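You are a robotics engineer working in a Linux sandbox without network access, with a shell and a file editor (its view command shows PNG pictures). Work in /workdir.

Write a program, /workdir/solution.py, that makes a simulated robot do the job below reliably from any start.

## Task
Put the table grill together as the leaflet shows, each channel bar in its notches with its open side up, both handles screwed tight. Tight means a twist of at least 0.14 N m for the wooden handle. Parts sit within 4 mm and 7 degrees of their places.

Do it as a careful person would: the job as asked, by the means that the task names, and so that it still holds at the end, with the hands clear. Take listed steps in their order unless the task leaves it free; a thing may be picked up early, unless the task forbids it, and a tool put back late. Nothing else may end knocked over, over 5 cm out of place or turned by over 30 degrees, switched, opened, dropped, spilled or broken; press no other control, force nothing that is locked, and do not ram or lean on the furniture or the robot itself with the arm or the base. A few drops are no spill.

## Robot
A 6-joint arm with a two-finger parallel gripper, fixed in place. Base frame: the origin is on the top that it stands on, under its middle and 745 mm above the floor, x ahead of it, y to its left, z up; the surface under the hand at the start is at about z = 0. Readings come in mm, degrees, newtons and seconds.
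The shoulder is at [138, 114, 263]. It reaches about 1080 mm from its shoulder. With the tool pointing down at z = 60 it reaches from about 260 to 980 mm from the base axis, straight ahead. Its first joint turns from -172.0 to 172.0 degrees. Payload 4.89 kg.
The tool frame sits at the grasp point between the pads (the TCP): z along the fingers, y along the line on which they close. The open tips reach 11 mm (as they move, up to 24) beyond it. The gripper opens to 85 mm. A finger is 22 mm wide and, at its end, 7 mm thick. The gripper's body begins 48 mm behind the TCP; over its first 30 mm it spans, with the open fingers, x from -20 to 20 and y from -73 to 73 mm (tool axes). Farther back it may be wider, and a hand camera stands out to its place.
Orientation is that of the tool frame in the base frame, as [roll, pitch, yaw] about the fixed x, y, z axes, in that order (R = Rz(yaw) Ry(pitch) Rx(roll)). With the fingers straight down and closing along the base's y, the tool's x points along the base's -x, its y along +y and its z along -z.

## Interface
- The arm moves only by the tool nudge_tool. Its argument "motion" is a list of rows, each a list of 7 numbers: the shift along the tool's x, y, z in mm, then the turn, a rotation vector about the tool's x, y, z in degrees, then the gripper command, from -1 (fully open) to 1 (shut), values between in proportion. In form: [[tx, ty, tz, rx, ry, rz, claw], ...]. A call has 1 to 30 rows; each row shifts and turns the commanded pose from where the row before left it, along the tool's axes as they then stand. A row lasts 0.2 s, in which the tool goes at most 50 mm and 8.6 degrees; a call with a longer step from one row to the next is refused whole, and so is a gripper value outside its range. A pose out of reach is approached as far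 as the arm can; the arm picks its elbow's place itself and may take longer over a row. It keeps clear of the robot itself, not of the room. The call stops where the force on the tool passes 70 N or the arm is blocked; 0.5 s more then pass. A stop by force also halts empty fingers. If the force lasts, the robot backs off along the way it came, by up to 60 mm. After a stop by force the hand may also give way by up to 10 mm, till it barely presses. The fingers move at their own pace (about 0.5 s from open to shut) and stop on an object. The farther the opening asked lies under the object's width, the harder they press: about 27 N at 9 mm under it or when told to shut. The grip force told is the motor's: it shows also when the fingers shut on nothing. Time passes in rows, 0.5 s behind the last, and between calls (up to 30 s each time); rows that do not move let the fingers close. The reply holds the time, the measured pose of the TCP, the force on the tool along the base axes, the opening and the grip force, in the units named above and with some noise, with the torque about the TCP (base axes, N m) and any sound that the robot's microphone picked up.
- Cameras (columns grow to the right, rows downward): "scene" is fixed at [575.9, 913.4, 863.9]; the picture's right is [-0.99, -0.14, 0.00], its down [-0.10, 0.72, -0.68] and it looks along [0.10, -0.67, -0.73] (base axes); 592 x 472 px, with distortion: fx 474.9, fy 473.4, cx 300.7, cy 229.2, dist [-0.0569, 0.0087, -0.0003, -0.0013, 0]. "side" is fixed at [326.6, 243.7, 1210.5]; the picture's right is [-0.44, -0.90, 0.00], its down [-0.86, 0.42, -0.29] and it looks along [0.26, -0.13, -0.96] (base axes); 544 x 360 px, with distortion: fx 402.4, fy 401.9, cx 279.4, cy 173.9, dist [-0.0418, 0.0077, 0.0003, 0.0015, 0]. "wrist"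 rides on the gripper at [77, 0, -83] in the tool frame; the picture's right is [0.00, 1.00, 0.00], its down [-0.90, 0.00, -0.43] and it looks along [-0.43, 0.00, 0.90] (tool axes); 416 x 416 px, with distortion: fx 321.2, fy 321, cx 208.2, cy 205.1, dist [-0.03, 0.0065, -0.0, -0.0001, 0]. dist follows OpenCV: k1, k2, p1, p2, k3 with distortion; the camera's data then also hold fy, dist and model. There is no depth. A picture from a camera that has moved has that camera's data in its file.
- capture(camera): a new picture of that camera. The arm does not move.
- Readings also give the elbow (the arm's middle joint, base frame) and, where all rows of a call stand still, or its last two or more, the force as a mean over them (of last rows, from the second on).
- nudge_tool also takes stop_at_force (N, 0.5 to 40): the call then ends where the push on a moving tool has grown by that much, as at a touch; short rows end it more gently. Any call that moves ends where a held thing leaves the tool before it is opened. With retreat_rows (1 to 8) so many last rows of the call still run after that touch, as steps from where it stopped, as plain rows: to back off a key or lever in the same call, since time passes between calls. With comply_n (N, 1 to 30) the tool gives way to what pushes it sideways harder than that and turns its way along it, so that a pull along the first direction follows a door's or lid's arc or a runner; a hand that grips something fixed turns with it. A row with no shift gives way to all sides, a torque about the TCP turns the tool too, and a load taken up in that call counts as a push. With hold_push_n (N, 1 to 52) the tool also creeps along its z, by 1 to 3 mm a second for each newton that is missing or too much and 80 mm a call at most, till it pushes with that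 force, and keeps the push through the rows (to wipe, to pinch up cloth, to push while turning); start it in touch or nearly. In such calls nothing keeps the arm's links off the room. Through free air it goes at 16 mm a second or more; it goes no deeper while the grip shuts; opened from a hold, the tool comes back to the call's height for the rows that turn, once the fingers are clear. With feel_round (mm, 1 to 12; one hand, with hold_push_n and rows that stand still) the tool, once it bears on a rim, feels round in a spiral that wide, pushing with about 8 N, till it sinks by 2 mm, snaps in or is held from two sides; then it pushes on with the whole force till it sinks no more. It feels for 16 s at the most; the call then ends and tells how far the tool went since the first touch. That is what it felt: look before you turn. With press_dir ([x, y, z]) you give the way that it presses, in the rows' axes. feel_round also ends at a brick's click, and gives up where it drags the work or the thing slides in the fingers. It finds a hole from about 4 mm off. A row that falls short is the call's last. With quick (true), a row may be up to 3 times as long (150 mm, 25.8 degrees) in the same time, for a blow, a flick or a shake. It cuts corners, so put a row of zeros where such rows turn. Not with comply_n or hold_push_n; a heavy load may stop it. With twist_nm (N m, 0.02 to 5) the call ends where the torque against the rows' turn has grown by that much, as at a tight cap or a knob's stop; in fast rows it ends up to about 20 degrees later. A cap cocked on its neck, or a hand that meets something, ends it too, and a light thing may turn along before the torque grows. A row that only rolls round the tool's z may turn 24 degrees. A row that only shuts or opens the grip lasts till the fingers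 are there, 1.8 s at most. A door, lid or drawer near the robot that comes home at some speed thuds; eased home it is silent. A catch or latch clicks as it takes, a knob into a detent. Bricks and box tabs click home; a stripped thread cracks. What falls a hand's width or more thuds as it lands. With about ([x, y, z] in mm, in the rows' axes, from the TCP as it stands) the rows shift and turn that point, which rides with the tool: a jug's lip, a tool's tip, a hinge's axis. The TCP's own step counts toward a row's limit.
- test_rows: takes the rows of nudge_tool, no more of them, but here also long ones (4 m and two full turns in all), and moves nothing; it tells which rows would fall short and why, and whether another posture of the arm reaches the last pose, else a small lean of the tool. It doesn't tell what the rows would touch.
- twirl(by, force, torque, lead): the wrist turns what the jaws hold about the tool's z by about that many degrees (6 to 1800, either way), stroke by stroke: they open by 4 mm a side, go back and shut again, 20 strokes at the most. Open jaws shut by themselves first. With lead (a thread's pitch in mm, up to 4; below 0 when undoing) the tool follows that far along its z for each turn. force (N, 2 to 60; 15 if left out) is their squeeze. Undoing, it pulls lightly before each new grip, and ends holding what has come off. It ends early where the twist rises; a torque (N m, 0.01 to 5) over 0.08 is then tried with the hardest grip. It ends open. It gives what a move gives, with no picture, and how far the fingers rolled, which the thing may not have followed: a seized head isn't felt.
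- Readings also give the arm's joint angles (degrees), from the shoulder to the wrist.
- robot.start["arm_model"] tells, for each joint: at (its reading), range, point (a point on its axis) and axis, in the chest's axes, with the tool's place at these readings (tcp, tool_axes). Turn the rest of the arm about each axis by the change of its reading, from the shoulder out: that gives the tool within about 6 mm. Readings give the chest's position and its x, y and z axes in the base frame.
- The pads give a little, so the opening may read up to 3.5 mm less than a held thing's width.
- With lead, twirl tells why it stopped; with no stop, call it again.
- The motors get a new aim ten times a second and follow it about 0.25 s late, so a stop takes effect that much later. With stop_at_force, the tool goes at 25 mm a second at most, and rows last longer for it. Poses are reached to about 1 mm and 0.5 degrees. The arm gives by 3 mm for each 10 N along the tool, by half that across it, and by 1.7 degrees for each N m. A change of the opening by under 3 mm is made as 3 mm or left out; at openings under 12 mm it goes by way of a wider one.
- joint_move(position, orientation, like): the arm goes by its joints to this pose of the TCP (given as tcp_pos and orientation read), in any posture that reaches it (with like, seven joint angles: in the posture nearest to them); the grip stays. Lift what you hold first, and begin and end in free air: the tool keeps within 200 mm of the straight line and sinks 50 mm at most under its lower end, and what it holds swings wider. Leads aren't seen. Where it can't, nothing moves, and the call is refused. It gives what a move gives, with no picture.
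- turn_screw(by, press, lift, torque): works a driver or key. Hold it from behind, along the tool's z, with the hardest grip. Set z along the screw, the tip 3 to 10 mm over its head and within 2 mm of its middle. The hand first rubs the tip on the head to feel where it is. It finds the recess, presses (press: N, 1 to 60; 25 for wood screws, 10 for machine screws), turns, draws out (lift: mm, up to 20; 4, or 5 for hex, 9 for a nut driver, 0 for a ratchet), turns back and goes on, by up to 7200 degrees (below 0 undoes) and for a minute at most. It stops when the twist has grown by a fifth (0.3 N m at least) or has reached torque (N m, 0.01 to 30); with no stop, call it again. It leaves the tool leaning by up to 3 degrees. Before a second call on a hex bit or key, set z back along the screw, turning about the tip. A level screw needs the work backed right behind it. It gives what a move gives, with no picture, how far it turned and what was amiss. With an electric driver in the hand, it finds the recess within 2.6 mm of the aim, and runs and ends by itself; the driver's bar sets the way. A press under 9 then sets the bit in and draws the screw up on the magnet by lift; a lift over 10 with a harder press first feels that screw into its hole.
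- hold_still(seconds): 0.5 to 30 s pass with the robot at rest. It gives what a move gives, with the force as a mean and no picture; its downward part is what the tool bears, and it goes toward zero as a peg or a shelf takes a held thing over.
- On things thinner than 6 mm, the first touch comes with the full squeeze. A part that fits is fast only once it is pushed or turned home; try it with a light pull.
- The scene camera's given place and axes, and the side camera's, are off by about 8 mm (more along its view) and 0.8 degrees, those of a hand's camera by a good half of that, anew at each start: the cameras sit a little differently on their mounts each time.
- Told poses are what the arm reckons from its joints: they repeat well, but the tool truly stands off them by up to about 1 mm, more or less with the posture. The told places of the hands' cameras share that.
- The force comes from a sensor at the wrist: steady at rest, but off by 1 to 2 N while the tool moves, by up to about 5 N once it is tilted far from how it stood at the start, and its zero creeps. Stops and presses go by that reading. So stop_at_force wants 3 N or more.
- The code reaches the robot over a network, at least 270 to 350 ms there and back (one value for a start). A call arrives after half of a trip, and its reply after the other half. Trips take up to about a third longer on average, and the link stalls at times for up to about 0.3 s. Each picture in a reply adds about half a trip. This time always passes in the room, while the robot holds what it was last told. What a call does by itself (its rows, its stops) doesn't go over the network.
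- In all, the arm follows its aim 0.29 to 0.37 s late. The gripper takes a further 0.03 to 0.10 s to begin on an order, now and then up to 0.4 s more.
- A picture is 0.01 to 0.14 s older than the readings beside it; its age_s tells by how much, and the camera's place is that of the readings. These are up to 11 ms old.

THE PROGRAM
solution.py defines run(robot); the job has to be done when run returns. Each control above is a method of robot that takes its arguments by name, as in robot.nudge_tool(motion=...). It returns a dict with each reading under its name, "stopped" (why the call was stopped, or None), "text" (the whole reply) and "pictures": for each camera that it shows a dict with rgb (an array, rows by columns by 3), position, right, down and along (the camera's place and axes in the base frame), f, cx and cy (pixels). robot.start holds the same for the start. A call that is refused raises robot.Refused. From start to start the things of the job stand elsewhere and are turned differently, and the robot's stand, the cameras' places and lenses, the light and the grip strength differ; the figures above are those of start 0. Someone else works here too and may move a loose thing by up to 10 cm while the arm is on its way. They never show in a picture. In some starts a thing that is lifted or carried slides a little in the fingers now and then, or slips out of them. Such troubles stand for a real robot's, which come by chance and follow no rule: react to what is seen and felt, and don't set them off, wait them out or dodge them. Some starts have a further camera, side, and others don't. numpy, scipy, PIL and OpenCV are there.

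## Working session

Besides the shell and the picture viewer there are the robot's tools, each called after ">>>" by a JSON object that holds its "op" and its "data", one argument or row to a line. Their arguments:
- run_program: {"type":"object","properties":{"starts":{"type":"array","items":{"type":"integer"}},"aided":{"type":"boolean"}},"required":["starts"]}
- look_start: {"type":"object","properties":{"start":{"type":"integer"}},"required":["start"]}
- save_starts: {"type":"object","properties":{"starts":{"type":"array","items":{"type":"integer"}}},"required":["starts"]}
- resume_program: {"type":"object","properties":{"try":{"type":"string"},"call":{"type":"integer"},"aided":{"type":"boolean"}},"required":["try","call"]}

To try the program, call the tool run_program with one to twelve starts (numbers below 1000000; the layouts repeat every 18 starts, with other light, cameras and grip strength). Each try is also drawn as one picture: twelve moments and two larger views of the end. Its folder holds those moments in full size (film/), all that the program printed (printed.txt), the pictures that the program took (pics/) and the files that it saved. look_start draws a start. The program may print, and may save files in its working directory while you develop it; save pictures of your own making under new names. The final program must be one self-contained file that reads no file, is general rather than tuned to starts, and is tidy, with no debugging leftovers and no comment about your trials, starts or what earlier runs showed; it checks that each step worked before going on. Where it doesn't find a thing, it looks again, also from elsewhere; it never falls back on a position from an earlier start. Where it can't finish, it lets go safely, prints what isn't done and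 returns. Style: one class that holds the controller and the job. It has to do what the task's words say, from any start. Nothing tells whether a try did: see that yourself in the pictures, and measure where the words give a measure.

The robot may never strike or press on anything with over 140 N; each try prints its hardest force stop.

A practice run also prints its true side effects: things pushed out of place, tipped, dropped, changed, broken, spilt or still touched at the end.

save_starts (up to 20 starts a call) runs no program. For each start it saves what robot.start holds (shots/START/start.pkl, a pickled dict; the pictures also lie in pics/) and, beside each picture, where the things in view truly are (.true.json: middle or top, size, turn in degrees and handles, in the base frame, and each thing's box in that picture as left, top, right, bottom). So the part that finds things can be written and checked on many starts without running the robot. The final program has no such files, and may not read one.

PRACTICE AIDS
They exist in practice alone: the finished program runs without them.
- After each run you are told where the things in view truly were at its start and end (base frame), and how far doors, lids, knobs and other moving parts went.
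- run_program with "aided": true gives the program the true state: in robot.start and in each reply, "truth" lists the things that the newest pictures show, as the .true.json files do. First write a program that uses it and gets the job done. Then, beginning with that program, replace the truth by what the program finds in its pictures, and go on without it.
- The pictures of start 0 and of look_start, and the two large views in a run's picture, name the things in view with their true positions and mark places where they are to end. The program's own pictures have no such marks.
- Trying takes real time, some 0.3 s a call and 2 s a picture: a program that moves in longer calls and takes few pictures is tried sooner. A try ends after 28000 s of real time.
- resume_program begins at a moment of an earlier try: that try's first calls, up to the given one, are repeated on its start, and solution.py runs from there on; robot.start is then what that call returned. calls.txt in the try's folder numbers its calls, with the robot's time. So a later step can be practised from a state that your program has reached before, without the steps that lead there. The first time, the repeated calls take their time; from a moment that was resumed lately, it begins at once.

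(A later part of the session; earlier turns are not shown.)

```bash
cd /workdir && wc -l src/*.py && cat src/a_head.py src/a_kin.py src/b_kit.py src/b_class.py
```

```text
  125 src/a_head.py
   75 src/a_kin.py
   51 src/b_class.py
  103 src/b_kit.py
  187 src/c_vision.py
   70 src/d_room.py
  150 src/e_motion.py
  350 src/f_job.py
 1111 total
"""Puts the table grill together in the leaflet's order.

The parts are found by colour and placed by fitting their edges in the hand camera's pictures.
Lengths are in mm and angles in degrees. A pose is a 4 x 4 matrix in the base frame. A part's own
frame has its origin under its middle, x along its length and z up.
"""

from contextlib import suppress
from functools import lru_cache, partial
from itertools import accumulate, pairwise, product
from types import SimpleNamespace

import cv2
import numpy as np
from numpy.linalg import inv, norm
from scipy.ndimage import gaussian_filter1d
from scipy.spatial.transform import Rotation


# ---------------------------------------------------------------------------------------- geometry

def frame(x=0.0, y=0.0, z=0.0, rx=0.0, ry=0.0, rz=0.0):
    """The pose with this position and this roll, pitch and yaw; arrays give as many poses."""
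    values = np.stack(np.broadcast_arrays(x, y, z, rx, ry, rz), -1)
    rows = values.reshape(-1, 6)
    poses = np.tile(np.eye(4), (len(rows), 1, 1))
    poses[:, :3, :3] = Rotation.from_euler("xyz", rows[:, 3:], degrees=True).as_matrix()
    poses[:, :3, 3] = rows[:, :3]
    return poses.reshape(*values.shape[:-1], 4, 4)


def steps(start, end):
    """The shift and the rotation vector from one pose to another, in the first one's axes."""
    change = inv(start) @ end
    return np.r_[change[:3, 3], Rotation.from_matrix(change[:3, :3]).as_rotvec(degrees=True)]


def stepped(start, step):
    """The pose that a shift and a rotation vector lead to."""
    change = np.eye(4)
    change[:3] = np.c_[Rotation.from_rotvec(step[3:], degrees=True).as_matrix(), step[:3]]
    return start @ change


def apply(pose, points):
    """Points given in a pose's frame, in the frame that the pose is given in."""
    return points @ np.swapaxes(pose[..., :3, :3], -1, -2) + pose[..., None, :3, 3]


def raised(pose, height):
    return frame(z=height) @ pose


def heading(pose):
    return np.degrees(np.arctan2(pose[1, 0], pose[0, 0]))


def distance(first, second):
    return norm(first[..., :3, 3] - second[..., :3, 3], axis=-1)


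def combinations(*choices):
    """One array for each list of choices; together they run through every combination."""
    return np.array(list(product(*choices)), float).T


def ramp(value, low, high):
    return np.clip((value - low) / (high - low), 0, 1)


# A shape is a union of boxes, each a matrix that maps the cube with these corners onto the box.
CUBE = np.array(list(product((-1.0, 1.0), repeat=3)))


def box(x0, x1, y0, y1, z0, z1):
    middle = frame((x0 + x1) / 2, (y0 + y1) / 2, (z0 + z1) / 2)
    return middle @ np.diag([(x1 - x0) / 2, (y1 - y0) / 2, (z1 - z0) / 2, 1])


def slab(start, end, depth, width):
    """A box whose upper face runs between two (x, z) points."""
    dx, dz = np.subtract(end, start)
    slope = frame(start[0], 0, start[1], ry=-np.degrees(np.arctan2(dz, dx)))
    return slope @ box(0, np.hypot(dx, dz), -width / 2, width / 2, -depth, 0)


def pairs(*boxes):
    """The boxes and their mirror images along x."""
    return [np.diag([side, 1, 1, 1]) @ one for one in boxes for side in (1, -1)]


def tray(length, width, wall, height):
    x, y = length / 2, width / 2
    return [box(-x, x, -y, y, 0, wall), *pairs(box(x - wall, x, -y, y, 0, height)),
            box(-x, x, y - wall, y, 0, height), box(-x, x, -y, wall - y, 0, height)]


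def distance_to(shape, points):
    """The signed distance of points from a shape."""
    excess = (abs(apply(inv(shape), points)) - 1) * norm(shape[:, None, :3, :3], axis=2)
    return (norm(np.maximum(excess, 0), axis=-1) + np.minimum(excess.max(-1), 0)).min(0)


def hidden_by(shape, eye, points):
    """Which points lie behind a shape as seen from the eye."""
    eyes = apply(inv(shape), eye[None])
    rays = apply(inv(shape), points) - eyes + 1e-9
    limit = 1 - 0.25 / norm(shape[:, None, :3, :3], axis=2)
    near, far = (-limit - eyes) / rays, (limit - eyes) / rays
    enter, leave = np.minimum(near, far).max(-1), np.maximum(near, far).min(-1)
    return ((enter < leave) & (enter < 1) & (leave > 0)).any(0)


def creases(shape, spacing):
    """Points along a shape's edges, and the edges' directions there."""
    points, directions = [], []
    for one, turn, (a, b) in product(shape, range(3), CUBE[:4, 1:]):
        along, first, second = np.roll(one[:3, :3].T, turn, axis=0)
        count = int(np.ceil(2 * norm(along) / spacing))
        line = one[:3, 3] + a * first + b * second + np.outer((2 * np.arange(count) + 1) / count - 1, along)
        around = [0.1 * (i * first / norm(first) + j * second / norm(second)) for i, j in CUBE[:4, 1:]]
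        filled = sum(distance_to(shape, line + side) < 0 for side in around)
        points.append(line[filled % 2 == 1])
        directions.append(np.tile(along / norm(along), (len(points[-1]), 1)))
    return np.vstack(points), np.vstack(directions)


# ----------------------------------------------------------------------------------------- the arm

UPPER_ARM, FOREARM, OFFSET, WRIST, HAND = 425.0, 392.0, 134.0, 100.0, 242.0
JOINT_LIMITS = np.array([[-108, -35, 14, -60, 20, -172], [108, 105, 157.5, 265, 150, 172]])
JOINT_COMFORT = np.array([[-92, -8, 35, 40, 50, -150], [85, 90, 146, 200, 130, 150]])
JOINT_SWEEP = np.array([16, 14, 9, 6, 5, 3])  # the farthest that anything moves for one degree


def links_for(joints, shoulder):
    """The frames along the arm at these joint angles; the last is the tool's."""
    swing, lean, elbow, pitch, side, roll = np.moveaxis(joints, -1, 0)
    return list(accumulate([frame(*shoulder, ry=lean, rz=swing), frame(z=UPPER_ARM, ry=elbow),
                            frame(z=FOREARM, ry=-pitch), frame(y=OFFSET), frame(x=WRIST, rx=-90 - side),
                            frame(z=HAND, rz=180 + roll)], np.matmul))


def joints_for(poses, shoulder):
    """The joint angles that give these tool poses with the elbow up; NaN where there are none."""
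    x, _, z, tcp = np.moveaxis(poses[..., :3, :], -1, 0)
    wrist = tcp - HAND * z - shoulder
    with np.errstate(invalid="ignore", divide="ignore"):
        swing = np.arctan2(wrist[..., 1], wrist[..., 0]) - np.arcsin(OFFSET / norm(wrist[..., :2], axis=-1))
        ahead = np.stack([np.cos(swing), np.sin(swing), 0 * swing], -1)
        left = np.cross([0, 0, 1], ahead)
        link = np.cross(z, left) / norm(np.cross(z, left), axis=-1, keepdims=True)
        out, up = np.vecdot(wrist - WRIST * link, ahead), (wrist - WRIST * link)[..., 2]
        elbow = np.arccos(np.minimum((out ** 2 + up ** 2 - UPPER_ARM ** 2 - FOREARM ** 2) / (2 * UPPER_ARM * FOREARM), 1))
        lean = np.arctan2(out, up) - np.arctan2(FOREARM * np.sin(elbow), UPPER_ARM + FOREARM * np.cos(elbow))
        pitch = lean + elbow + np.arctan2(link[..., 2], np.vecdot(link, ahead))
        roll = np.arctan2(np.vecdot(np.cross(x, link), z), -np.vecdot(x, link))
        return np.degrees(np.stack([swing, lean, elbow, pitch, np.arccos(np.vecdot(z, left)), roll], -1))


def strain(joints):
    """How near a posture is to the joints' limits: 0 when at ease, infinite beyond them."""
    shares = ((joints[..., None, :] - JOINT_COMFORT) / (JOINT_LIMITS - JOINT_COMFORT)).max(-2)
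    return np.where(shares.max(-1) < 1, (np.maximum(shares, 0) ** 2).sum(-1), np.inf)


def tube(start, end, radius):
    """Points on a row of balls."""
    spokes = np.array([spoke for spoke in product(range(-2, 3), repeat=3) if 2 in np.abs(spoke)])
    middles = np.linspace(start, end, 2 + int(norm(np.subtract(end, start)) / 40))
    return (middles[:, None] + radius * spokes / norm(spokes, axis=1, keepdims=True)).reshape(-1, 3)


# Points a safe way out from the elbow, the forearm and the three wrist links, each in its own frame.
LIMBS = [tube((0, 0, UPPER_ARM), (0, 150, UPPER_ARM), 65), tube((0, 7, 0), (0, 7, FOREARM), 50),
         tube((0, -30, 0), (0, OFFSET + 10, 0), 58), tube((-25, 0, 0), (WRIST + 28, 0, 0), 58),
         tube((0, 0, -32), (0, 0, 90), 58)]


def fingertip(gap):
    """How far the fingertips reach beyond the TCP."""
    return np.interp(gap, [16, 30, 50, 85], [24.3, 23.5, 20.8, 11.3])


def fingers(gap):
    """The shape of the two fingers in the tool frame: pads, their backs and the knuckles."""
    inner, tip = gap / 2, fingertip(gap)
    return frame(rz=90) @ np.array(pairs(
        box(inner, inner + 7.5, -11, 11, tip - 37.5, tip),
        box(inner + 7.5, inner + 13.5, -7.5, 7.5, tip - 55, tip - 9),
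        slab((inner + 13.5, tip - 22), (inner + 24, tip - 48), 12, 15),
        slab((inner + 29, tip - 50), (max(inner + 30, 68), -72), 28, 35)))


@lru_cache
def hand_points(gap):
    """Points on the fingers, the gripper's body and the camera, in the tool frame."""
    body = np.array([box(-24, 24, -48, 48, -78, -44), box(-40, 40, -44, 44, -140, -78),
                     box(-62, -40, -20, 20, -130, -80), box(40, 104, -19, 19, -126, -78)])
    return np.vstack([creases(fingers(gap), 5)[0], creases(body, 12)[0], *apply(fingers(gap), CUBE)])


# ----------------------------------------------------------------------------------------- the kit

# A "handle" lies on its side with its brass end towards +x; an "upright" is one stood on that end.
SHAPES = {kind: np.array(boxes) for kind, boxes in {
    "firebox": [
        box(-160, 160, -110, 110, 0, 17.5), box(-134, 134, -54, 84, 37, 41),
        box(-134, 134, -54, -50, 37, 68), box(-134, 134, 80, 84, 37, 68),
        *pairs(box(134, 138, -54, 105, 37, 78.3), box(134, 138, -104, -54, 62, 80),
               box(134, 138, -54, -37.6, 37, 101), box(134, 138, -32.4, 57.4, 37, 101),
               box(134, 138, 57.4, 105, 37, 83), box(134, 138, 62.6, 91.4, 37, 101),
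               box(134, 138, 96.6, 105, 37, 101), box(138, 194, -3, 29, 61, 65), box(174, 182, 9, 17, 65, 76),
               box(97, 103, -106, -54, 61, 67.5), box(97, 103, -106, -100, 61, 77.5),
               box(97, 103, -66, -60, 61, 77.5))],
    "rack": [box(-75, 75, -60, 60, 0, 8.5),
             *pairs(*[box(52, 68, max(y - 17.5, -60), min(y + 17.5, 60), 8.5, 23.5) for y in (-63, -21, 21, 63)])],
    "handle": [box(-27, 13, -14, 14, 0, 28), box(13, 27, -11.5, 11.5, 2.5, 25.5)],
    "upright": [box(-11.5, 11.5, -11.5, 11.5, 0, 14), box(-14, 14, -14, 14, 14, 54)],
    "pan": [*tray(230, 100, 2, 23), box(-20, 20, -3, 3, 0, 42)],
    "gutter": tray(267, 32, 3, 18),
    "rail": [box(-133.3, 133.3, -2, 2, 0, 8), box(-149, 149, -2, 2, 8, 24), *pairs(box(122, 149, -2, 2, 24, 34)),
             *[box(x - 6, x + 6, -2, 2, 24, 34) for x in range(-96, 97, 32)]],
    "shield": [box(-133.3, 133.3, -2, 2, 0, 8), box(-149, 149, -2, 2, 8, 50),
               *pairs(slab((0, 81), (80, 78), 40, 4), slab((80, 78), (135, 67.5), 40, 4),
                      slab((135, 67.5), (149, 50), 20, 4))],
    "bar": [box(-85, 85, -6.8, 6.8, 0, 1.7), box(-85, 85, 6.8, 8.5, 1.7, 16), box(-85, 85, -8.5, -6.8, 1.7, 16)],
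}.items()}
EDGES = {kind: creases(shape, 4) for kind, shape in SHAPES.items()}
EXTENTS = {kind: apply(shape, CUBE).max((0, 1)) for kind, shape in SHAPES.items()}  # half length, half width, height
TURNS = {"firebox": [0], "rack": [0], "handle": [0], "upright": range(0, 360, 30)}  # others look alike end for end
STAND_UP = frame(-14, 0, 27, ry=90)  # a handle's frame in that of the upright which it becomes

# The leaflet's steps, each with its part's seat in the firebox's frame (y towards the back).
STEPS = [("right handle", "upright", frame(178, 13, 66)), ("left handle", "upright", frame(-178, 13, 66)),
         ("ember pan", "pan", frame(0, 15, 40.5)), ("grease gutter", "gutter", frame(0, -83, 67.5)),
         ("front rail", "rail", frame(0, -35, 70.3)), ("rear rail", "rail", frame(0, 60, 75)),
         ("wind shield", "shield", frame(0, 94, 75)),
         *[(f"channel bar {i + 1}", "bar", frame(32 * i - 112, 0, 96, ry=-2.8, rz=90)) for i in range(8)]]
RACK_SLOTS = [("rail", frame(0, -42, 8.5)), ("rail", frame(0, 0, 8.5)), ("shield", frame(0, 42, 8.5))]

# How each thing looks from above: (colour, height, x0, x1, y0, y1, weight). A negative weight marks
# a patch beside the thing, where that colour should be missing.
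GREY, RED, WOOD, BRASS, TABLE = range(5)


def rim(colour, z, x, y, gap, width, weight):
    """Four patches round a rectangle."""
    return [(colour, z, *patch, weight / 4) for patch in (
        (-x, x, y + gap, y + gap + width), (-x, x, -y - gap - width, -y - gap),
        (x + gap, x + gap + width, -y, y), (-x - gap - width, -x - gap, -y, y))]


LOOKS = {
    "firebox": [(GREY, 55, -130, 130, -48, 78, 0.4), (RED, 17, -158, 158, -108, -60, 0.4),
                (RED, 17, 140, 158, -108, 108, 0.1), (RED, 17, -158, -140, -108, 108, 0.1),
                *rim(RED, 17, 160, 110, 4, 20, -0.6), *rim(GREY, 17, 160, 110, 4, 40, -0.2)],
    "rack": [(WOOD, 12, -73, 73, -58, 34, 0.8), *rim(WOOD, 12, 75, 60, 3, 15, -0.8),
             (RED, 70, -140, 140, 38, 46, 0.4), (RED, 70, -140, 140, -46, -38, -0.2)],
    "pan": [(GREY, 12, -113, 113, -48, 48, 1), *rim(GREY, 12, 115, 50, 3, 15, -1)],
    "gutter": [(RED, 10, -132, 132, -15, 15, 1), *rim(RED, 10, 134, 16, 3, 12, -1.2)],
    "bar": [(GREY, 10, -84, 84, -7, 7, 1), *rim(GREY, 10, 85, 9, 2.5, 8, -1.3)],
    "handle": [(WOOD, 14, -26, 26, -12, 12, 0.8), (BRASS, 14, 14, 26, -10, 10, 0.2),
               (BRASS, 14, -26, 10, -10, 10, -0.2), *rim(WOOD, 14, 27, 14, 2, 8, -1)],
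    "upright": [(WOOD, 50, -10, 10, -10, 10, 1), *rim(WOOD, 50, 10, 10, 5, 8, -1)],
}


def variants(kind, pose):
    """The poses in which a thing would lie just as it does in this one."""
    return pose @ frame(rz=np.array(TURNS.get(kind, [0, 180])))


def grips(width, release, openings, lows, offsets=(0,), tilts=(0,), sides=(0,), skews=(0,), turns=(0, 180), cost=0.0):
    """Ways to take a thing across a width, with the fingertips' lowest corner at one of the lows.

    A positive tilt raises the camera. A hand that comes leaning to the side or skewed turns the thing
    square as it shuts, so its pose on the approach differs from the one in which it then holds."""
    ways = np.zeros(np.prod([len(c) for c in (openings, lows, offsets, tilts, sides, skews, turns)]), [
        ("approach", float, (4, 4)), ("hold", float, (4, 4)), ("width", float), ("opening", int),
        ("release", int), ("cost", float)]).view(np.recarray)
    opening, low, x, tilt, side, skew, turn = combinations(openings, lows, offsets, tilts, sides, skews, turns)
    aim = frame(z=low + 11 * abs(np.sin(np.radians(tilt))), ry=-tilt, rz=turn) @ frame(z=fingertip(width), rx=180)
    ways.approach, ways.hold = frame(x, rx=side, rz=skew) @ aim, frame(x) @ aim
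    ways.width, ways.release = width, release
    ways.opening = opening + width / np.cos(np.radians(skew)) - width + 22 * abs(np.tan(np.radians(skew)))
    ways.cost = (cost + ((x - offsets[0]) / 40) ** 2 + (side / 8) ** 2 + (skew / 12) ** 2
                 + abs(low - lows[0]) / 6 + abs(opening - openings[0]) / 8)
    return ways


TILTS = (0, -10, 10, -20, 20, -30, 30, 38, 45, 52, 58)
GRIPS = {kind: np.concatenate(ways).view(np.recarray) for kind, ways in {
    "handle": [grips(28, 46, (48, 40), (4,), tilts=(*TILTS, -35, 64), skews=(0, -15, 15, -30, 30)),
               grips(54, 62, (68,), (4,), tilts=TILTS, turns=(90, 270), cost=2)],
    "upright": [grips(28, 40, (50, 42), (20,), turns=range(0, 360, 30))],
    "pan": [grips(6, 18, (26,), (25,), tilts=TILTS, skews=(0, -15, 15, -30, 30)),
            grips(40, 50, (56,), (25,), tilts=TILTS, turns=(90, 270), cost=2)],
    "gutter": [grips(32, 39, (48, 42), (4,), (0, -25, 25, -50, 50), TILTS, skews=(0, -15, 15))],
    "rail": [grips(4, 13, (16, 13), (14, 17, 20, 22), (0,), TILTS, (0, -3, 3))],
    "shield": [grips(4, 14, (20,), (50,), (0,), TILTS)],
    "bar": [grips(17, 22, (32, 26), (9, 4), (0, -20, 20, -45, 45, -68, 68), TILTS, skews=(0, -12, 12, -24, 24, -35, 35))],
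}.items()}


# ----------------------------------------------------------------------------------------- the job

CELL, ROOM = 10, 1400  # the room's chart: the size of a cell, and how far it reaches from the shoulder
TALLEST = 280  # nothing on the table is taken to be higher
SWING = 20  # how far a held part may have turned between the pads
ATTEMPTS = 10
SURE = 0.6  # the least colour score that counts as a find
CLEAR_EDGES, SHARP_EDGES = 0.3, 0.42  # the agreement of edges that shows a thing, and that which leaves no doubt
HANDLES = ("handle", "upright")
DIRECT = {"upright": np.inf, "pan": np.inf, "gutter": 9, "rail": np.inf, "shield": np.inf, "bar": 7}


class GrillAssembly:
    """Holds what is known of the room, moves the arm and does the leaflet's steps.

    A thing has a kind, a pose, the base that it stands on (None for the table) and, once it is in
    place, its seat. A step that goes wrong raises RuntimeError."""

    def __init__(self, robot):
        self.robot, self.reading, self.failures = robot, robot.start, (RuntimeError, robot.Refused)
        self.shoulder = np.add(robot.start["chest position"], robot.start["arm_model"]["point"][0])
        self.claw = 1 - 2 * min(self.gap(), 85) / 85
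        self.mounts = {camera: np.eye(4) for camera in robot.start["pictures"]}
        self.camera = inv(self.tool()) @ self.pose_of(robot.start["pictures"]["wrist"])
        self.tints = {}
        self.floor = self.grid(self.shoulder, ROOM, CELL)
        self.table = self.leeway = self.heights = self.firebox = self.held = None
        self.things, self.mishaps = [], []
        self.lost, self.setbacks, self.random = True, 0, np.random.default_rng(0)

    def tool(self):
        return frame(*self.reading["tcp_pos"], *self.reading["orientation"])

    def gap(self):
        return self.reading["finger_gap"]

    def others(self, thing):
        return [other for other in self.things if other is not thing]

    def add(self, kind, pose, base=None):
        self.things.append(SimpleNamespace(kind=kind, pose=pose, base=base, home=None, seat=None))
        return self.things[-1]

    def relocate(self, thing, pose):
        """Notes a thing's new pose; what stands on it goes along."""
        change = pose @ inv(thing.pose)
        for other in self.things:
            if other is thing or other.base is thing:
                other.pose = change @ other.pose
```

```bash
cd /workdir && cat src/c_vision.py src/d_room.py
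```

```text
    # ------------------------------------------------------------------------------------- seeing

    @staticmethod
    def pose_of(picture):
        pose = frame(*picture["position"])
        pose[:3, :3] = Rotation.from_matrix(np.transpose([picture[k] for k in ("right", "down", "along")])).as_matrix()
        return pose

    def look(self, camera="wrist"):
        """A new picture with its camera's data."""
        picture = self.robot.capture(camera=camera)["pictures"][camera]
        logs = np.log(cv2.GaussianBlur(picture["rgb"].astype(np.float32), (0, 0), 0.7) + 8)
        shades = np.dstack([logs[..., 1], logs[..., 0] - logs[..., 1], logs[..., 1] - logs[..., 2]])
        view = SimpleNamespace(camera=camera, told=self.pose_of(picture), lens=picture, shades=shades,
                               clear=np.ones(logs.shape[:2], np.uint8))
        if camera == "wrist":
            view.clear = self.unhidden(view, self.tool() @ fingers(self.gap()), 14)
        return view

    def eye(self, view):
        """The true pose of a view's camera, as far as its mount is known."""
        return view.told @ self.mounts[view.camera]

    def project(self, view, points, eye=None):
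        """The pixels of points; those behind the camera land far outside the picture."""
        local = apply(inv(self.eye(view) if eye is None else eye), points)
        x, y = np.moveaxis(np.clip(local[..., :2] / np.maximum(local[..., 2:], 1e-3), -3, 3), -1, 0)
        lens, square = view.lens, x * x + y * y
        k1, k2, p1, p2 = lens["dist"][:4]
        gain = 1 + k1 * np.minimum(square, 1.5) + k2 * np.minimum(square, 1.5) ** 2
        return np.stack([lens["f"] * (x * gain + 2 * p1 * x * y + p2 * (square + 2 * x * x)) + lens["cx"],
                         lens["fy"] * (y * gain + 2 * p2 * x * y + p1 * (square + 2 * y * y)) + lens["cy"]], -1)

    def unhidden(self, view, shape, margin):
        """The mask of a view's pixels that neither the fingers nor this shape cover."""
        covered = np.zeros_like(view.clear)
        for one in shape:
            points = apply(one, CUBE)
            points = (points[:, None] + points[None]).reshape(-1, 3) / 2
            points = points[apply(inv(self.eye(view)), points)[:, 2] > 15]
            if len(points):
                cv2.fillConvexPoly(covered, cv2.convexHull(self.project(view, points).astype(np.int32)), 1)
        return view.clear & ~cv2.dilate(covered, np.ones((2 * margin + 1,) * 2, np.uint8))

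    @staticmethod
    def sample(image, pixels, method=cv2.INTER_LINEAR):
        return cv2.remap(image, pixels.astype(np.float32), None, method)

    def learn_tint(self, views):
        """Finds the table's hue in one camera: that of the warmest large area in the arm's reach."""
        floor = self.grid((self.shoulder[0], self.shoulder[1]), 850, 10)
        hues = np.vstack([self.sample(view.shades, self.project(view, floor), cv2.INTER_NEAREST)[
            self.sample(view.clear, self.project(view, floor), cv2.INTER_NEAREST) > 0] for view in views])[:, 1:]
        tint = hues[np.argsort(hues.sum(1))[int(0.7 * len(hues)):int(0.85 * len(hues))]].mean(0)
        for _ in range(4):
            tint = np.median(hues[norm(hues - tint, axis=1) < 0.08], axis=0)
        self.tints[views[0].camera] = tint

    def colours(self, view):
        """How much each pixel is grey, red, wood, brass or table, from 0 to 1."""
        red, yellow = np.moveaxis(view.shades[..., 1:] - self.tints[view.camera], -1, 0)
        return np.dstack([ramp(-red - yellow, 0.07, 0.19), ramp(red - 0.5 * yellow, 0.06, 0.18),
                          ramp(yellow - 0.7 * abs(red), 0.03, 0.11), ramp(yellow, 0.33, 0.5),
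                          ramp(-np.hypot(red, yellow), -0.1, -0.05)]).astype(np.float32)

    @staticmethod
    def grid(middle, reach, step):
        """A square of points on the table, rows along y and columns along x."""
        offsets = np.arange(-reach, reach + step / 2, step)
        x, y = np.meshgrid(middle[0] + offsets, middle[1] + offsets)
        return np.dstack([x, y, np.zeros_like(x)])

    def chart(self, views, masks, points):
        """The colours at these points, mostly from the steepest views; NaN where none shows them."""
        total = weights = 0
        for view, mask in zip(views, masks):
            pixels, rays = self.project(view, points), self.eye(view)[:3, 3] - points
            weight = self.sample(mask, pixels, cv2.INTER_NEAREST) * (rays[..., 2] / norm(rays, axis=-1)) ** 10
            total = total + weight[..., None].astype(np.float32) * self.sample(self.colours(view), pixels)
            weights = weights + weight[..., None].astype(np.float32)
        return total / np.where(weights > 0, weights, np.nan)

    def locate(self, kind, views, middle, reach, step, known=(), pull=0.0):
        """The likely poses of things of one kind near a place, as (score, pose), the best first. The
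        pull is what a score counts less for each mm from that place."""
        patches = LOOKS[kind]
        size = int(np.ceil(max(np.hypot(max(map(abs, p[2:4])), max(map(abs, p[4:6]))) for p in patches) / step))
        points = self.grid(middle, reach + size * step, step)
        masks = [self.unhidden(view, self.solid(known), 2) for view in views]
        charts = {z: np.nan_to_num(self.chart(views, masks, points + [0, 0, z]), nan=0.3)
                  for z in {patch[1] for patch in patches}}
        best, yaws = np.full(points.shape[:2], -1.0, np.float32), np.zeros(points.shape[:2])
        local = self.grid((0, 0), size * step, step)
        for yaw in np.arange(0, 360 / len(variants(kind, np.eye(4))), np.clip(130 / size, 3, 6)):
            x, y, _ = np.moveaxis(apply(frame(rz=-yaw), local) / step, -1, 0)
            kernels = {}
            for colour, z, x0, x1, y0, y1, weight in patches:
                inside = (ramp(np.minimum(x - x0 / step, x1 / step - x), -0.5, 0.5)
                          * ramp(np.minimum(y - y0 / step, y1 / step - y), -0.5, 0.5))
                kernels[colour, z] = kernels.get((colour, z), 0) + weight * inside / inside.sum()
            score = sum(cv2.filter2D(charts[z][..., colour], -1, kernel.astype(np.float32))
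                        for (colour, z), kernel in kernels.items())
            yaws[score > best] = yaw
            best = np.maximum(best, score)
        found = []
        best[abs(points[..., :2] - middle[:2]).max(-1) > reach] = -1
        while best.max() > 0.3 and len(found) < 16:
            cell = np.unravel_index((best - pull * norm(points[..., :2] - middle[:2], axis=-1)).argmax(), best.shape)
            pose = frame(*points[cell], rz=yaws[cell])
            found.append((float(best[cell]), pose))
            best[(abs(apply(inv(pose), points)[..., :2]) < EXTENTS[kind][:2] + 6).all(-1)] = -1
        return found

    def edge_profiles(self, kind, pose, view, others, offsets):
        """For each visible point on a thing's edges: the picture's edge strength across that edge,
        and how far the edge moves with the six steps of the thing and the six of the camera."""
        eye, (local, directions) = self.eye(view), EDGES[kind]
        points = apply(pose, local)
        pixels = self.project(view, points)
        along = self.project(view, apply(pose, local + directions)) - pixels
        mask = cv2.erode(view.clear, np.ones((7, 7), np.uint8), borderValue=0)
        seen = self.sample(mask, pixels[None], cv2.INTER_NEAREST)[0] > 0
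        seen &= norm(along, axis=1) * norm(points - eye[:3, 3], axis=1) > 0.3 * view.lens["f"]
        seen[seen] = ~hidden_by(np.vstack([pose @ SHAPES[kind], others]), eye[:3, 3], points[seen])
        if not seen.any():
            return np.zeros((0, len(offsets))), np.zeros((0, 12))
        local, points, pixels = local[seen], points[seen], pixels[seen]
        along = along[seen] / norm(along[seen], axis=1, keepdims=True)
        across = along[:, ::-1] * [1, -1]
        lines = pixels[:, None] + offsets[:, None] * across[:, None]
        shades = sum(self.sample(view.shades, lines + k * along[:, None], cv2.INTER_CUBIC) for k in (-1.5, 0, 1.5)) / 3
        strength = norm(np.gradient(shades, offsets, axis=1) * [1, 3, 3], axis=-1)
        strength = strength / (strength + 0.08) * self.sample(mask, lines, cv2.INTER_NEAREST)
        moved = [self.project(view, apply(stepped(pose, step), local)) for step in 0.1 * np.eye(6)]
        moved += [self.project(view, points, stepped(eye, step)) for step in 0.1 * np.eye(6)]
        return strength, ((np.array(moved) - pixels) * across).sum(-1).T / 0.1

    def fit(self, kind, pose, views, spread, others=(), mount_spread=(0,) * 6):
        """Moves a thing, within about the spread of its six steps, until its edges lie on those in
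        the views; with a mount spread, the camera's mount is corrected too. Gives the pose and how
        well the edges agree, from 0 to 1."""
        spread, camera = np.r_[spread, mount_spread], views[0].camera
        mount, others = self.mounts[camera], self.solid(others)
        state, result, agreement = np.zeros(12), pose, 0.0
        for reach, blurs in ((40, (5, 2.5, 1.2)), (8, (1.2,))):
            offsets = np.arange(-reach, reach + 0.1, 0.5)
            strength, slopes = map(np.vstack, zip(*[self.edge_profiles(kind, result, view, others, offsets)
                                                    for view in views]))
            if len(strength) < 12:
                break
            change, agreement = self.align(strength, slopes * spread, offsets, state, blurs)
            state = state + change
            result = stepped(pose, (state * spread)[:6])
            self.mounts[camera] = stepped(mount, (state * spread)[6:])
        return result, agreement

    @staticmethod
    def align(strength, slopes, offsets, state, blurs):
        """The change of the state (in spreads) that brings most edge points onto strong edges."""
        rows, change = np.arange(len(strength)), np.zeros(len(state))

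        def columns(shifts):
            return np.clip(np.rint(2 * (shifts - offsets[0])).astype(int), 0, len(offsets) - 1)

        _, gains, directions = np.linalg.svd(slopes, full_matrices=False)
        for blur in blurs:
            soft = gaussian_filter1d(strength, 2 * blur, axis=1) - 0.5 * gaussian_filter1d(strength, 6 * blur, axis=1)
            for direction in 3 * list(directions[gains > 1]):
                pace = min(0.3 * blur / abs(slopes @ direction).max(), 0.2)
                trials = change + np.outer(np.arange(-40, 41) * pace, direction)
                scores = soft[rows, columns(trials @ slopes.T)].sum(1) - 0.15 * ((state + trials) ** 2).sum(1)
                change = trials[scores.argmax()]
        before, after = np.roll(strength, 1, axis=1), np.roll(strength, -1, axis=1)
        peaks = strength * ((strength > before) & (strength >= after))
        places = offsets + 0.25 * (after - before) / np.maximum(2 * strength - before - after, 1e-6)
        for width in (1.5, 1.2, 1.0, 0.8, 0.8, 0.8):
            votes = peaks * np.exp(-0.5 * ((offsets - (slopes @ change)[:, None]) / width) ** 2)
            weights, targets = 0.5 * votes.max(1) ** 2, places[rows, votes.argmax(1)]
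            change = np.linalg.solve(slopes.T * weights @ slopes + np.eye(len(state)),
                                     slopes.T @ (weights * np.where(weights > 1e-4, targets, 0)) - state)
        return change, float(votes.max(1).mean())

    @staticmethod
    def solid(things):
        """The shape that these things make together."""
        return np.vstack([np.zeros((0, 4, 4))] + [thing.pose @ SHAPES[thing.kind] for thing in things])

    # ----------------------------------------------------------------------------------- the room

    def bare_table(self, views):
        """The cells of the room's chart in which these views show the table's top."""
        bare = self.chart(views, [view.clear for view in views], self.floor)[..., TABLE] > 0.5
        return cv2.morphologyEx(bare.astype(np.uint8), cv2.MORPH_OPEN, np.ones((3, 3)))

    def measure_table(self, bare):
        """Finds the table's outline, as a flat box, round its bare parts and the robot's foot. A wall may
        stand at any edge, though not in the way of the shoulder or the scene camera; the leeway is each
        cell's distance from such walls."""
        wide = cv2.morphologyEx(bare, cv2.MORPH_OPEN, np.ones((6, 6)))
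        _, areas, sizes, _ = cv2.connectedComponentsWithStats(cv2.dilate(wide, np.ones((15, 15))))
        if len(sizes) < 2:
            raise RuntimeError("no table in sight")
        top = (areas == 1 + sizes[1:, cv2.CC_STAT_AREA].argmax()) & (bare > 0) | (norm(self.floor, axis=-1) < 100)
        middle, (length, width), angle = cv2.minAreaRect(self.floor[top][:, :2].astype(np.float32))
        self.table = frame(*middle, rz=angle) @ box(-length / 2, length / 2, -width / 2, width / 2, -1, 1)
        cells = apply(inv(self.table), self.floor)
        insets = [(1 - side * cells[..., axis]) * size / 2 for (axis, size), side in product(enumerate((length, width)), (-1, 1))]
        shoulder, camera = self.cells(self.shoulder), self.cells(np.array(self.robot.start["pictures"]["scene"]["position"]))
        self.leeway = np.min([inset + max(0, 275 - inset[shoulder], -inset[camera]) for inset in insets], axis=0)

    def room_around(self, things):
        """How far each cell of the chart lies from these things' outlines."""
        spaces = [(abs(apply(inv(thing.pose), self.floor))[..., :2] - EXTENTS[thing.kind][:2]).max(-1)
                  for thing in things]
        return np.min(spaces, axis=0)

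    def chart_heights(self, bare):
        """Gives a height to all that covers the table and is no part of the kit: the broader, the taller.
        What is very broad, like the leaflet, is taken to lean back from its front edge."""
        on_table = abs(apply(inv(self.table), self.floor)).max(-1) < 1
        covered = (on_table & (bare == 0) & (self.room_around(self.things) > 25)).astype(np.uint8)
        covered = cv2.morphologyEx(covered, cv2.MORPH_OPEN, np.ones((3, 3)))
        covered = cv2.morphologyEx(covered, cv2.MORPH_CLOSE, np.ones((5, 5)))
        depths = CELL * cv2.distanceTransform(covered, cv2.DIST_L2, 5)
        count, areas = cv2.connectedComponents(covered)
        x, y, _ = np.moveaxis(apply(inv(self.firebox.pose), self.floor), -1, 0)
        heights = np.zeros(bare.shape, np.float32)
        for area in (areas == index for index in range(1, count)):
            heights[area] = min(TALLEST, 4 * depths[area].max())
            if np.ptp(x[area]) > 300 and y[area].mean() > 0:
                fronts = np.where(abs(x[area][:, None] - x[area]) < 20, y[area], np.inf).min(1)
                heights[area] = np.minimum(TALLEST, 2 * (y[area] - fronts))
        heights[norm(self.floor, axis=-1) < 260] = np.minimum(heights[norm(self.floor, axis=-1) < 260], 135)
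        self.heights = cv2.dilate(heights, np.ones((3, 3)))

    def cells(self, points):
        """The indices of the chart's cells under these points."""
        index = np.clip(np.rint((points[..., :2] - self.floor[0, 0, :2]) / CELL).astype(int), 0, len(self.floor) - 1)
        return index[..., 1], index[..., 0]

    def clearance(self, joints, gap, things, load=None, leeway=15):
        """For each posture, how far the arm, the hand and the points of its load stay from the room
        and from these things; none, if they come nearer to a wall than the leeway."""
        hand = hand_points(round(gap)) if load is None else np.vstack([hand_points(round(gap)), load])
        links = links_for(joints, self.shoulder)
        points = np.concatenate([apply(link, own) for link, own in zip(links, [*LIMBS, hand])], axis=-2)
        cells = self.cells(points)
        space = np.where(self.leeway[cells] > leeway, points[..., 2] - self.heights[cells], -np.inf)
        low = points[..., 2] < 200
        points, nearest = points[low], space[low]
        for thing in things:
            local = apply(inv(thing.pose), points)
            near = (abs(local) < EXTENTS[thing.kind] + 30).all(-1)
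            nearest[near] = np.minimum(nearest[near], distance_to(SHAPES[thing.kind], local[near]))
        space[low] = nearest
        return space.min(-1)
```

```bash
cd /workdir && cat src/e_motion.py
```

```text
    # ------------------------------------------------------------------------------------- moving

    def rows(self, path):
        return [[*steps(start, end).tolist(), self.claw] for start, end in pairwise([self.tool(), *path])]

    def follow(self, path, **options):
        """Moves through these poses, one for each row, and checks that the load is still there."""
        self.reading = self.robot.nudge_tool(motion=self.rows(path), **options)
        if self.held and self.gap() < max(self.held.width - 5, self.held.width / 2):
            self.held = None
            raise RuntimeError("it slipped out of the fingers")

    def set_gap(self, gap):
        self.claw = float(1 - 2 * gap / 85)
        self.follow([self.tool()])

    def glide(self, poses, speed=42.0):
        """Goes through a series of poses, starting and ending gently."""
        strides = np.array([steps(start, end) for start, end in pairwise(poses)])
        rows = np.r_[0, np.maximum(norm(strides[:, :3], axis=1) / speed, norm(strides[:, 3:], axis=1) / 7).cumsum()]
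        for begin, end in pairwise(np.linspace(0, rows[-1], 2 + int(rows[-1] / 26))):
            ticks = np.arange(int(end - begin) + 4) + 0.5
            pace = np.minimum(1, np.minimum(ticks / 2.5, ticks[::-1] / 3.5))
            places = np.interp(begin + (end - begin) * pace.cumsum() / pace.sum(), rows, range(len(rows))) * (1 - 1e-9)
            path = [stepped(poses[int(place)], place % 1 * strides[int(place)]) for place in places]
            self.follow(path)
            if self.reading["stopped"] or distance(self.tool(), path[-1]) > 10:
                raise RuntimeError(f"the arm did not arrive: {self.reading['stopped'] or 'out of reach'}")

    def feel_towards(self, goal, pace, force):
        """Moves straight towards a pose by so many mm for each row, and tells whether it touched."""
        start = self.tool()
        count = 1 + int(distance(start, goal) / pace)
        path = [stepped(start, share * steps(start, goal)) for share in np.arange(1, count + 1) / count]
        for first in range(0, count, 30):
            self.follow(path[first:first + 30], stop_at_force=force)
            if self.reading["stopped"]:
                return True
        return False

    def can_reach(self, pose):
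        """Asks the robot whether it could take this pose without meeting itself."""
        joints = np.linspace(*joints_for(np.array([self.tool(), pose]), self.shoulder), 13)[1:]
        text = self.robot.test_rows(motion=self.rows(links_for(joints, self.shoulder)[-1]))["text"]
        return "fall short" not in text

    def ascent(self, pose, level):
        """The postures that raise a pose to a level, drawn in or out as far as the reach requires."""
        outward = (pose[:2, 3] - self.shoulder[:2]) / norm(pose[:2, 3] - self.shoulder[:2])
        rise, shifts = max(0, level - pose[2, 3]), np.arange(-240, 241, 15)
        shares = np.linspace(0, 1, 1 + int(np.ceil(rise / 15)))
        joints = joints_for(frame(*np.multiply.outer(outward, np.outer(shifts, shares ** 2)), rise * shares) @ pose, self.shoulder)
        return joints[np.argmin(strain(joints[:, -1]) + abs(shifts) / 20)]

    def travel(self, goal):
        """Goes to a pose in free air: up, across at the lowest level that is clear, and down."""
        start, held = self.tool(), self.held
        load = held and np.vstack(apply(frame(ry=np.array([-SWING, 0, SWING])) @ inv(held.grasp), EDGES[held.thing.kind][0][::5]))
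        things = self.others(held and held.thing)
        ends = joints_for(np.array([start, goal]), self.shoulder)
        if not np.isfinite(ends).all():
            raise RuntimeError("the place is out of reach")
        margins = np.minimum(self.clearance(ends, self.gap(), things, load, -5), 12) - 3
        for level in range(int(min(start[2, 3], goal[2, 3])), 640, 35):
            up, down = self.ascent(start, level), self.ascent(goal, level)[::-1]
            if not np.isfinite(np.vstack([up, down])).all():
                continue
            across = np.linspace(up[-1], down[0], 2 + int(abs(down[0] - up[-1]) @ JOINT_SWEEP / 35))
            legs = [leg for leg in ((up, margins[0]), (across, 25), (down, margins[1])) if np.ptp(leg[0], axis=0).max() > 0.1]
            if all(self.clearance(joints, self.gap(), things, load, -5).min() >= margin for joints, margin in legs):
                for joints, _ in legs:
                    self.glide(links_for(joints, self.shoulder)[-1])
                return
        raise RuntimeError("no free way for the arm")

    # ----------------------------------------------------------------------------------- planning

    def doubt(self, count):
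        """Random costs that grow with each setback, so that a new attempt goes another way."""
        return self.random.uniform(0, 0.8 * min(self.setbacks, 4), count)

    def look_at(self, point, reach, unlike=(), side=(0, 0, 1)):
        """Takes a picture of a point from that far away, as nearly from the given side as the arm can,
        and from elsewhere than these views."""
        lean, bearing, roll = combinations((0, 12, 24, 36, 48), range(0, 360, 30), range(0, 360, 30))
        eyes = frame(*point, ry=lean, rz=bearing) @ frame(z=reach, rx=180, rz=roll - bearing) @ frame(rx=-6)
        poses = eyes @ inv(self.camera)
        joints = joints_for(poses, self.shoulder)
        aside = np.degrees(np.arccos(np.minimum(1, (eyes[:, :3, 3] - point) @ side / reach)))
        costs = np.where(bearing > 30 * lean, np.inf, aside / 12) + 3 * strain(joints) + self.doubt(len(poses))
        costs += np.nan_to_num(abs(joints - joints_for(self.tool(), self.shoulder)).max(-1) / 50)
        for view in unlike:
            costs += 5 * ramp(distance(eyes, view.told), 0.55 * reach, 0)
            costs += 2 * ramp(np.vecdot(eyes[:, :3, 0], view.told[:3, 0]), 0, 1)
        if self.gap() < 80:
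            self.set_gap(85)
        for index in np.argsort(costs)[:np.isfinite(costs).sum()]:
            if self.clearance(joints[index], 85, self.things) > 35 and self.can_reach(poses[index]):
                self.travel(poses[index])
                return self.look()
        raise RuntimeError("no place to look from")

    def effort(self, poses):
        """The cost of the postures in which the tool comes down to these poses."""
        strains = [strain(joints_for(raised(poses, height), self.shoulder)) for height in (0, 50)]
        return 2 * np.maximum(*strains) + 7 * (1 + poses[..., 2, 2])

    def tightness(self, pose, gap, things):
        """The cost of coming down to a pose with little room for the hand; infinite with none."""
        space = self.clearance(joints_for(raised(pose, np.r_[0:20:4, 20:51:5]), self.shoulder), gap, things).min()
        return 3 * ramp(space, 4, 0) ** 2 if space > 0.3 else np.inf

    def plan(self, thing, targets, extras=0.0, limit=np.inf):
        """The best way to grip a thing and the best of the target poses to take it to, each of which
        may have an extra cost; None if there is none under the limit."""
        ways = GRIPS[thing.kind]
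        costs = ways.cost + self.effort(thing.pose @ ways.approach) + self.doubt(len(ways))
        for pose in self.mishaps:
            costs += 5 * ramp(norm((thing.pose @ ways.approach - pose) * [60, 60, 60, 1], axis=(1, 2)), 40, 10)
        ways, costs = ways[costs < limit], costs[costs < limit]
        totals = costs[:, None] + self.effort(targets @ ways.hold[:, None]) + extras
        best = None
        for i in np.argsort(totals.min(1, initial=np.inf)):
            if totals[i].min() >= limit:
                break
            pick = thing.pose @ ways[i].approach
            totals[i] += self.tightness(pick, ways[i].opening, self.things)
            for j in np.argsort(totals[i])[:40]:
                if totals[i, j] >= limit:
                    break
                place = targets[j] @ ways[i].hold
                total = totals[i, j] + self.tightness(place, ways[i].release, self.others(thing))
                if total < limit and self.can_reach(pick) and self.can_reach(place):
                    best, limit = (ways[i], targets[j]), total - 0.2
        return best

    def free_spots(self, thing, kind):
        """Poses on the bare table, in easy reach, for a thing that is then of this kind; and their costs."""
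        on_table = abs(apply(inv(self.table), self.floor)).max(-1) < 0.97
        room = np.minimum(CELL * cv2.distanceTransform((on_table & (self.heights == 0)).astype(np.uint8), cv2.DIST_L2, 5),
                          self.room_around(self.others(thing)))
        cells = self.floor[::4, ::4]
        cells = cells[(room[::4, ::4] > 40) & (abs(norm(cells[..., :2] - self.shoulder[:2], axis=-1) - 570) < 190)]
        spots = frame(cells[:, :1], cells[:, 1:2], rz=np.arange(0, 360, 30)).reshape(-1, 4, 4)
        outline = combinations(np.linspace(-1, 1, 9), (-1, 1), (0,)).T * EXTENTS[kind]
        space = room[self.cells(apply(spots, outline))].min(-1)
        costs = distance(spots, thing.pose) / 400 + 4 * ramp(space, 110, 30)
        best = [index for index in np.argsort(costs) if space[index] > 30][:240]
        return spots[best], costs[best]
```

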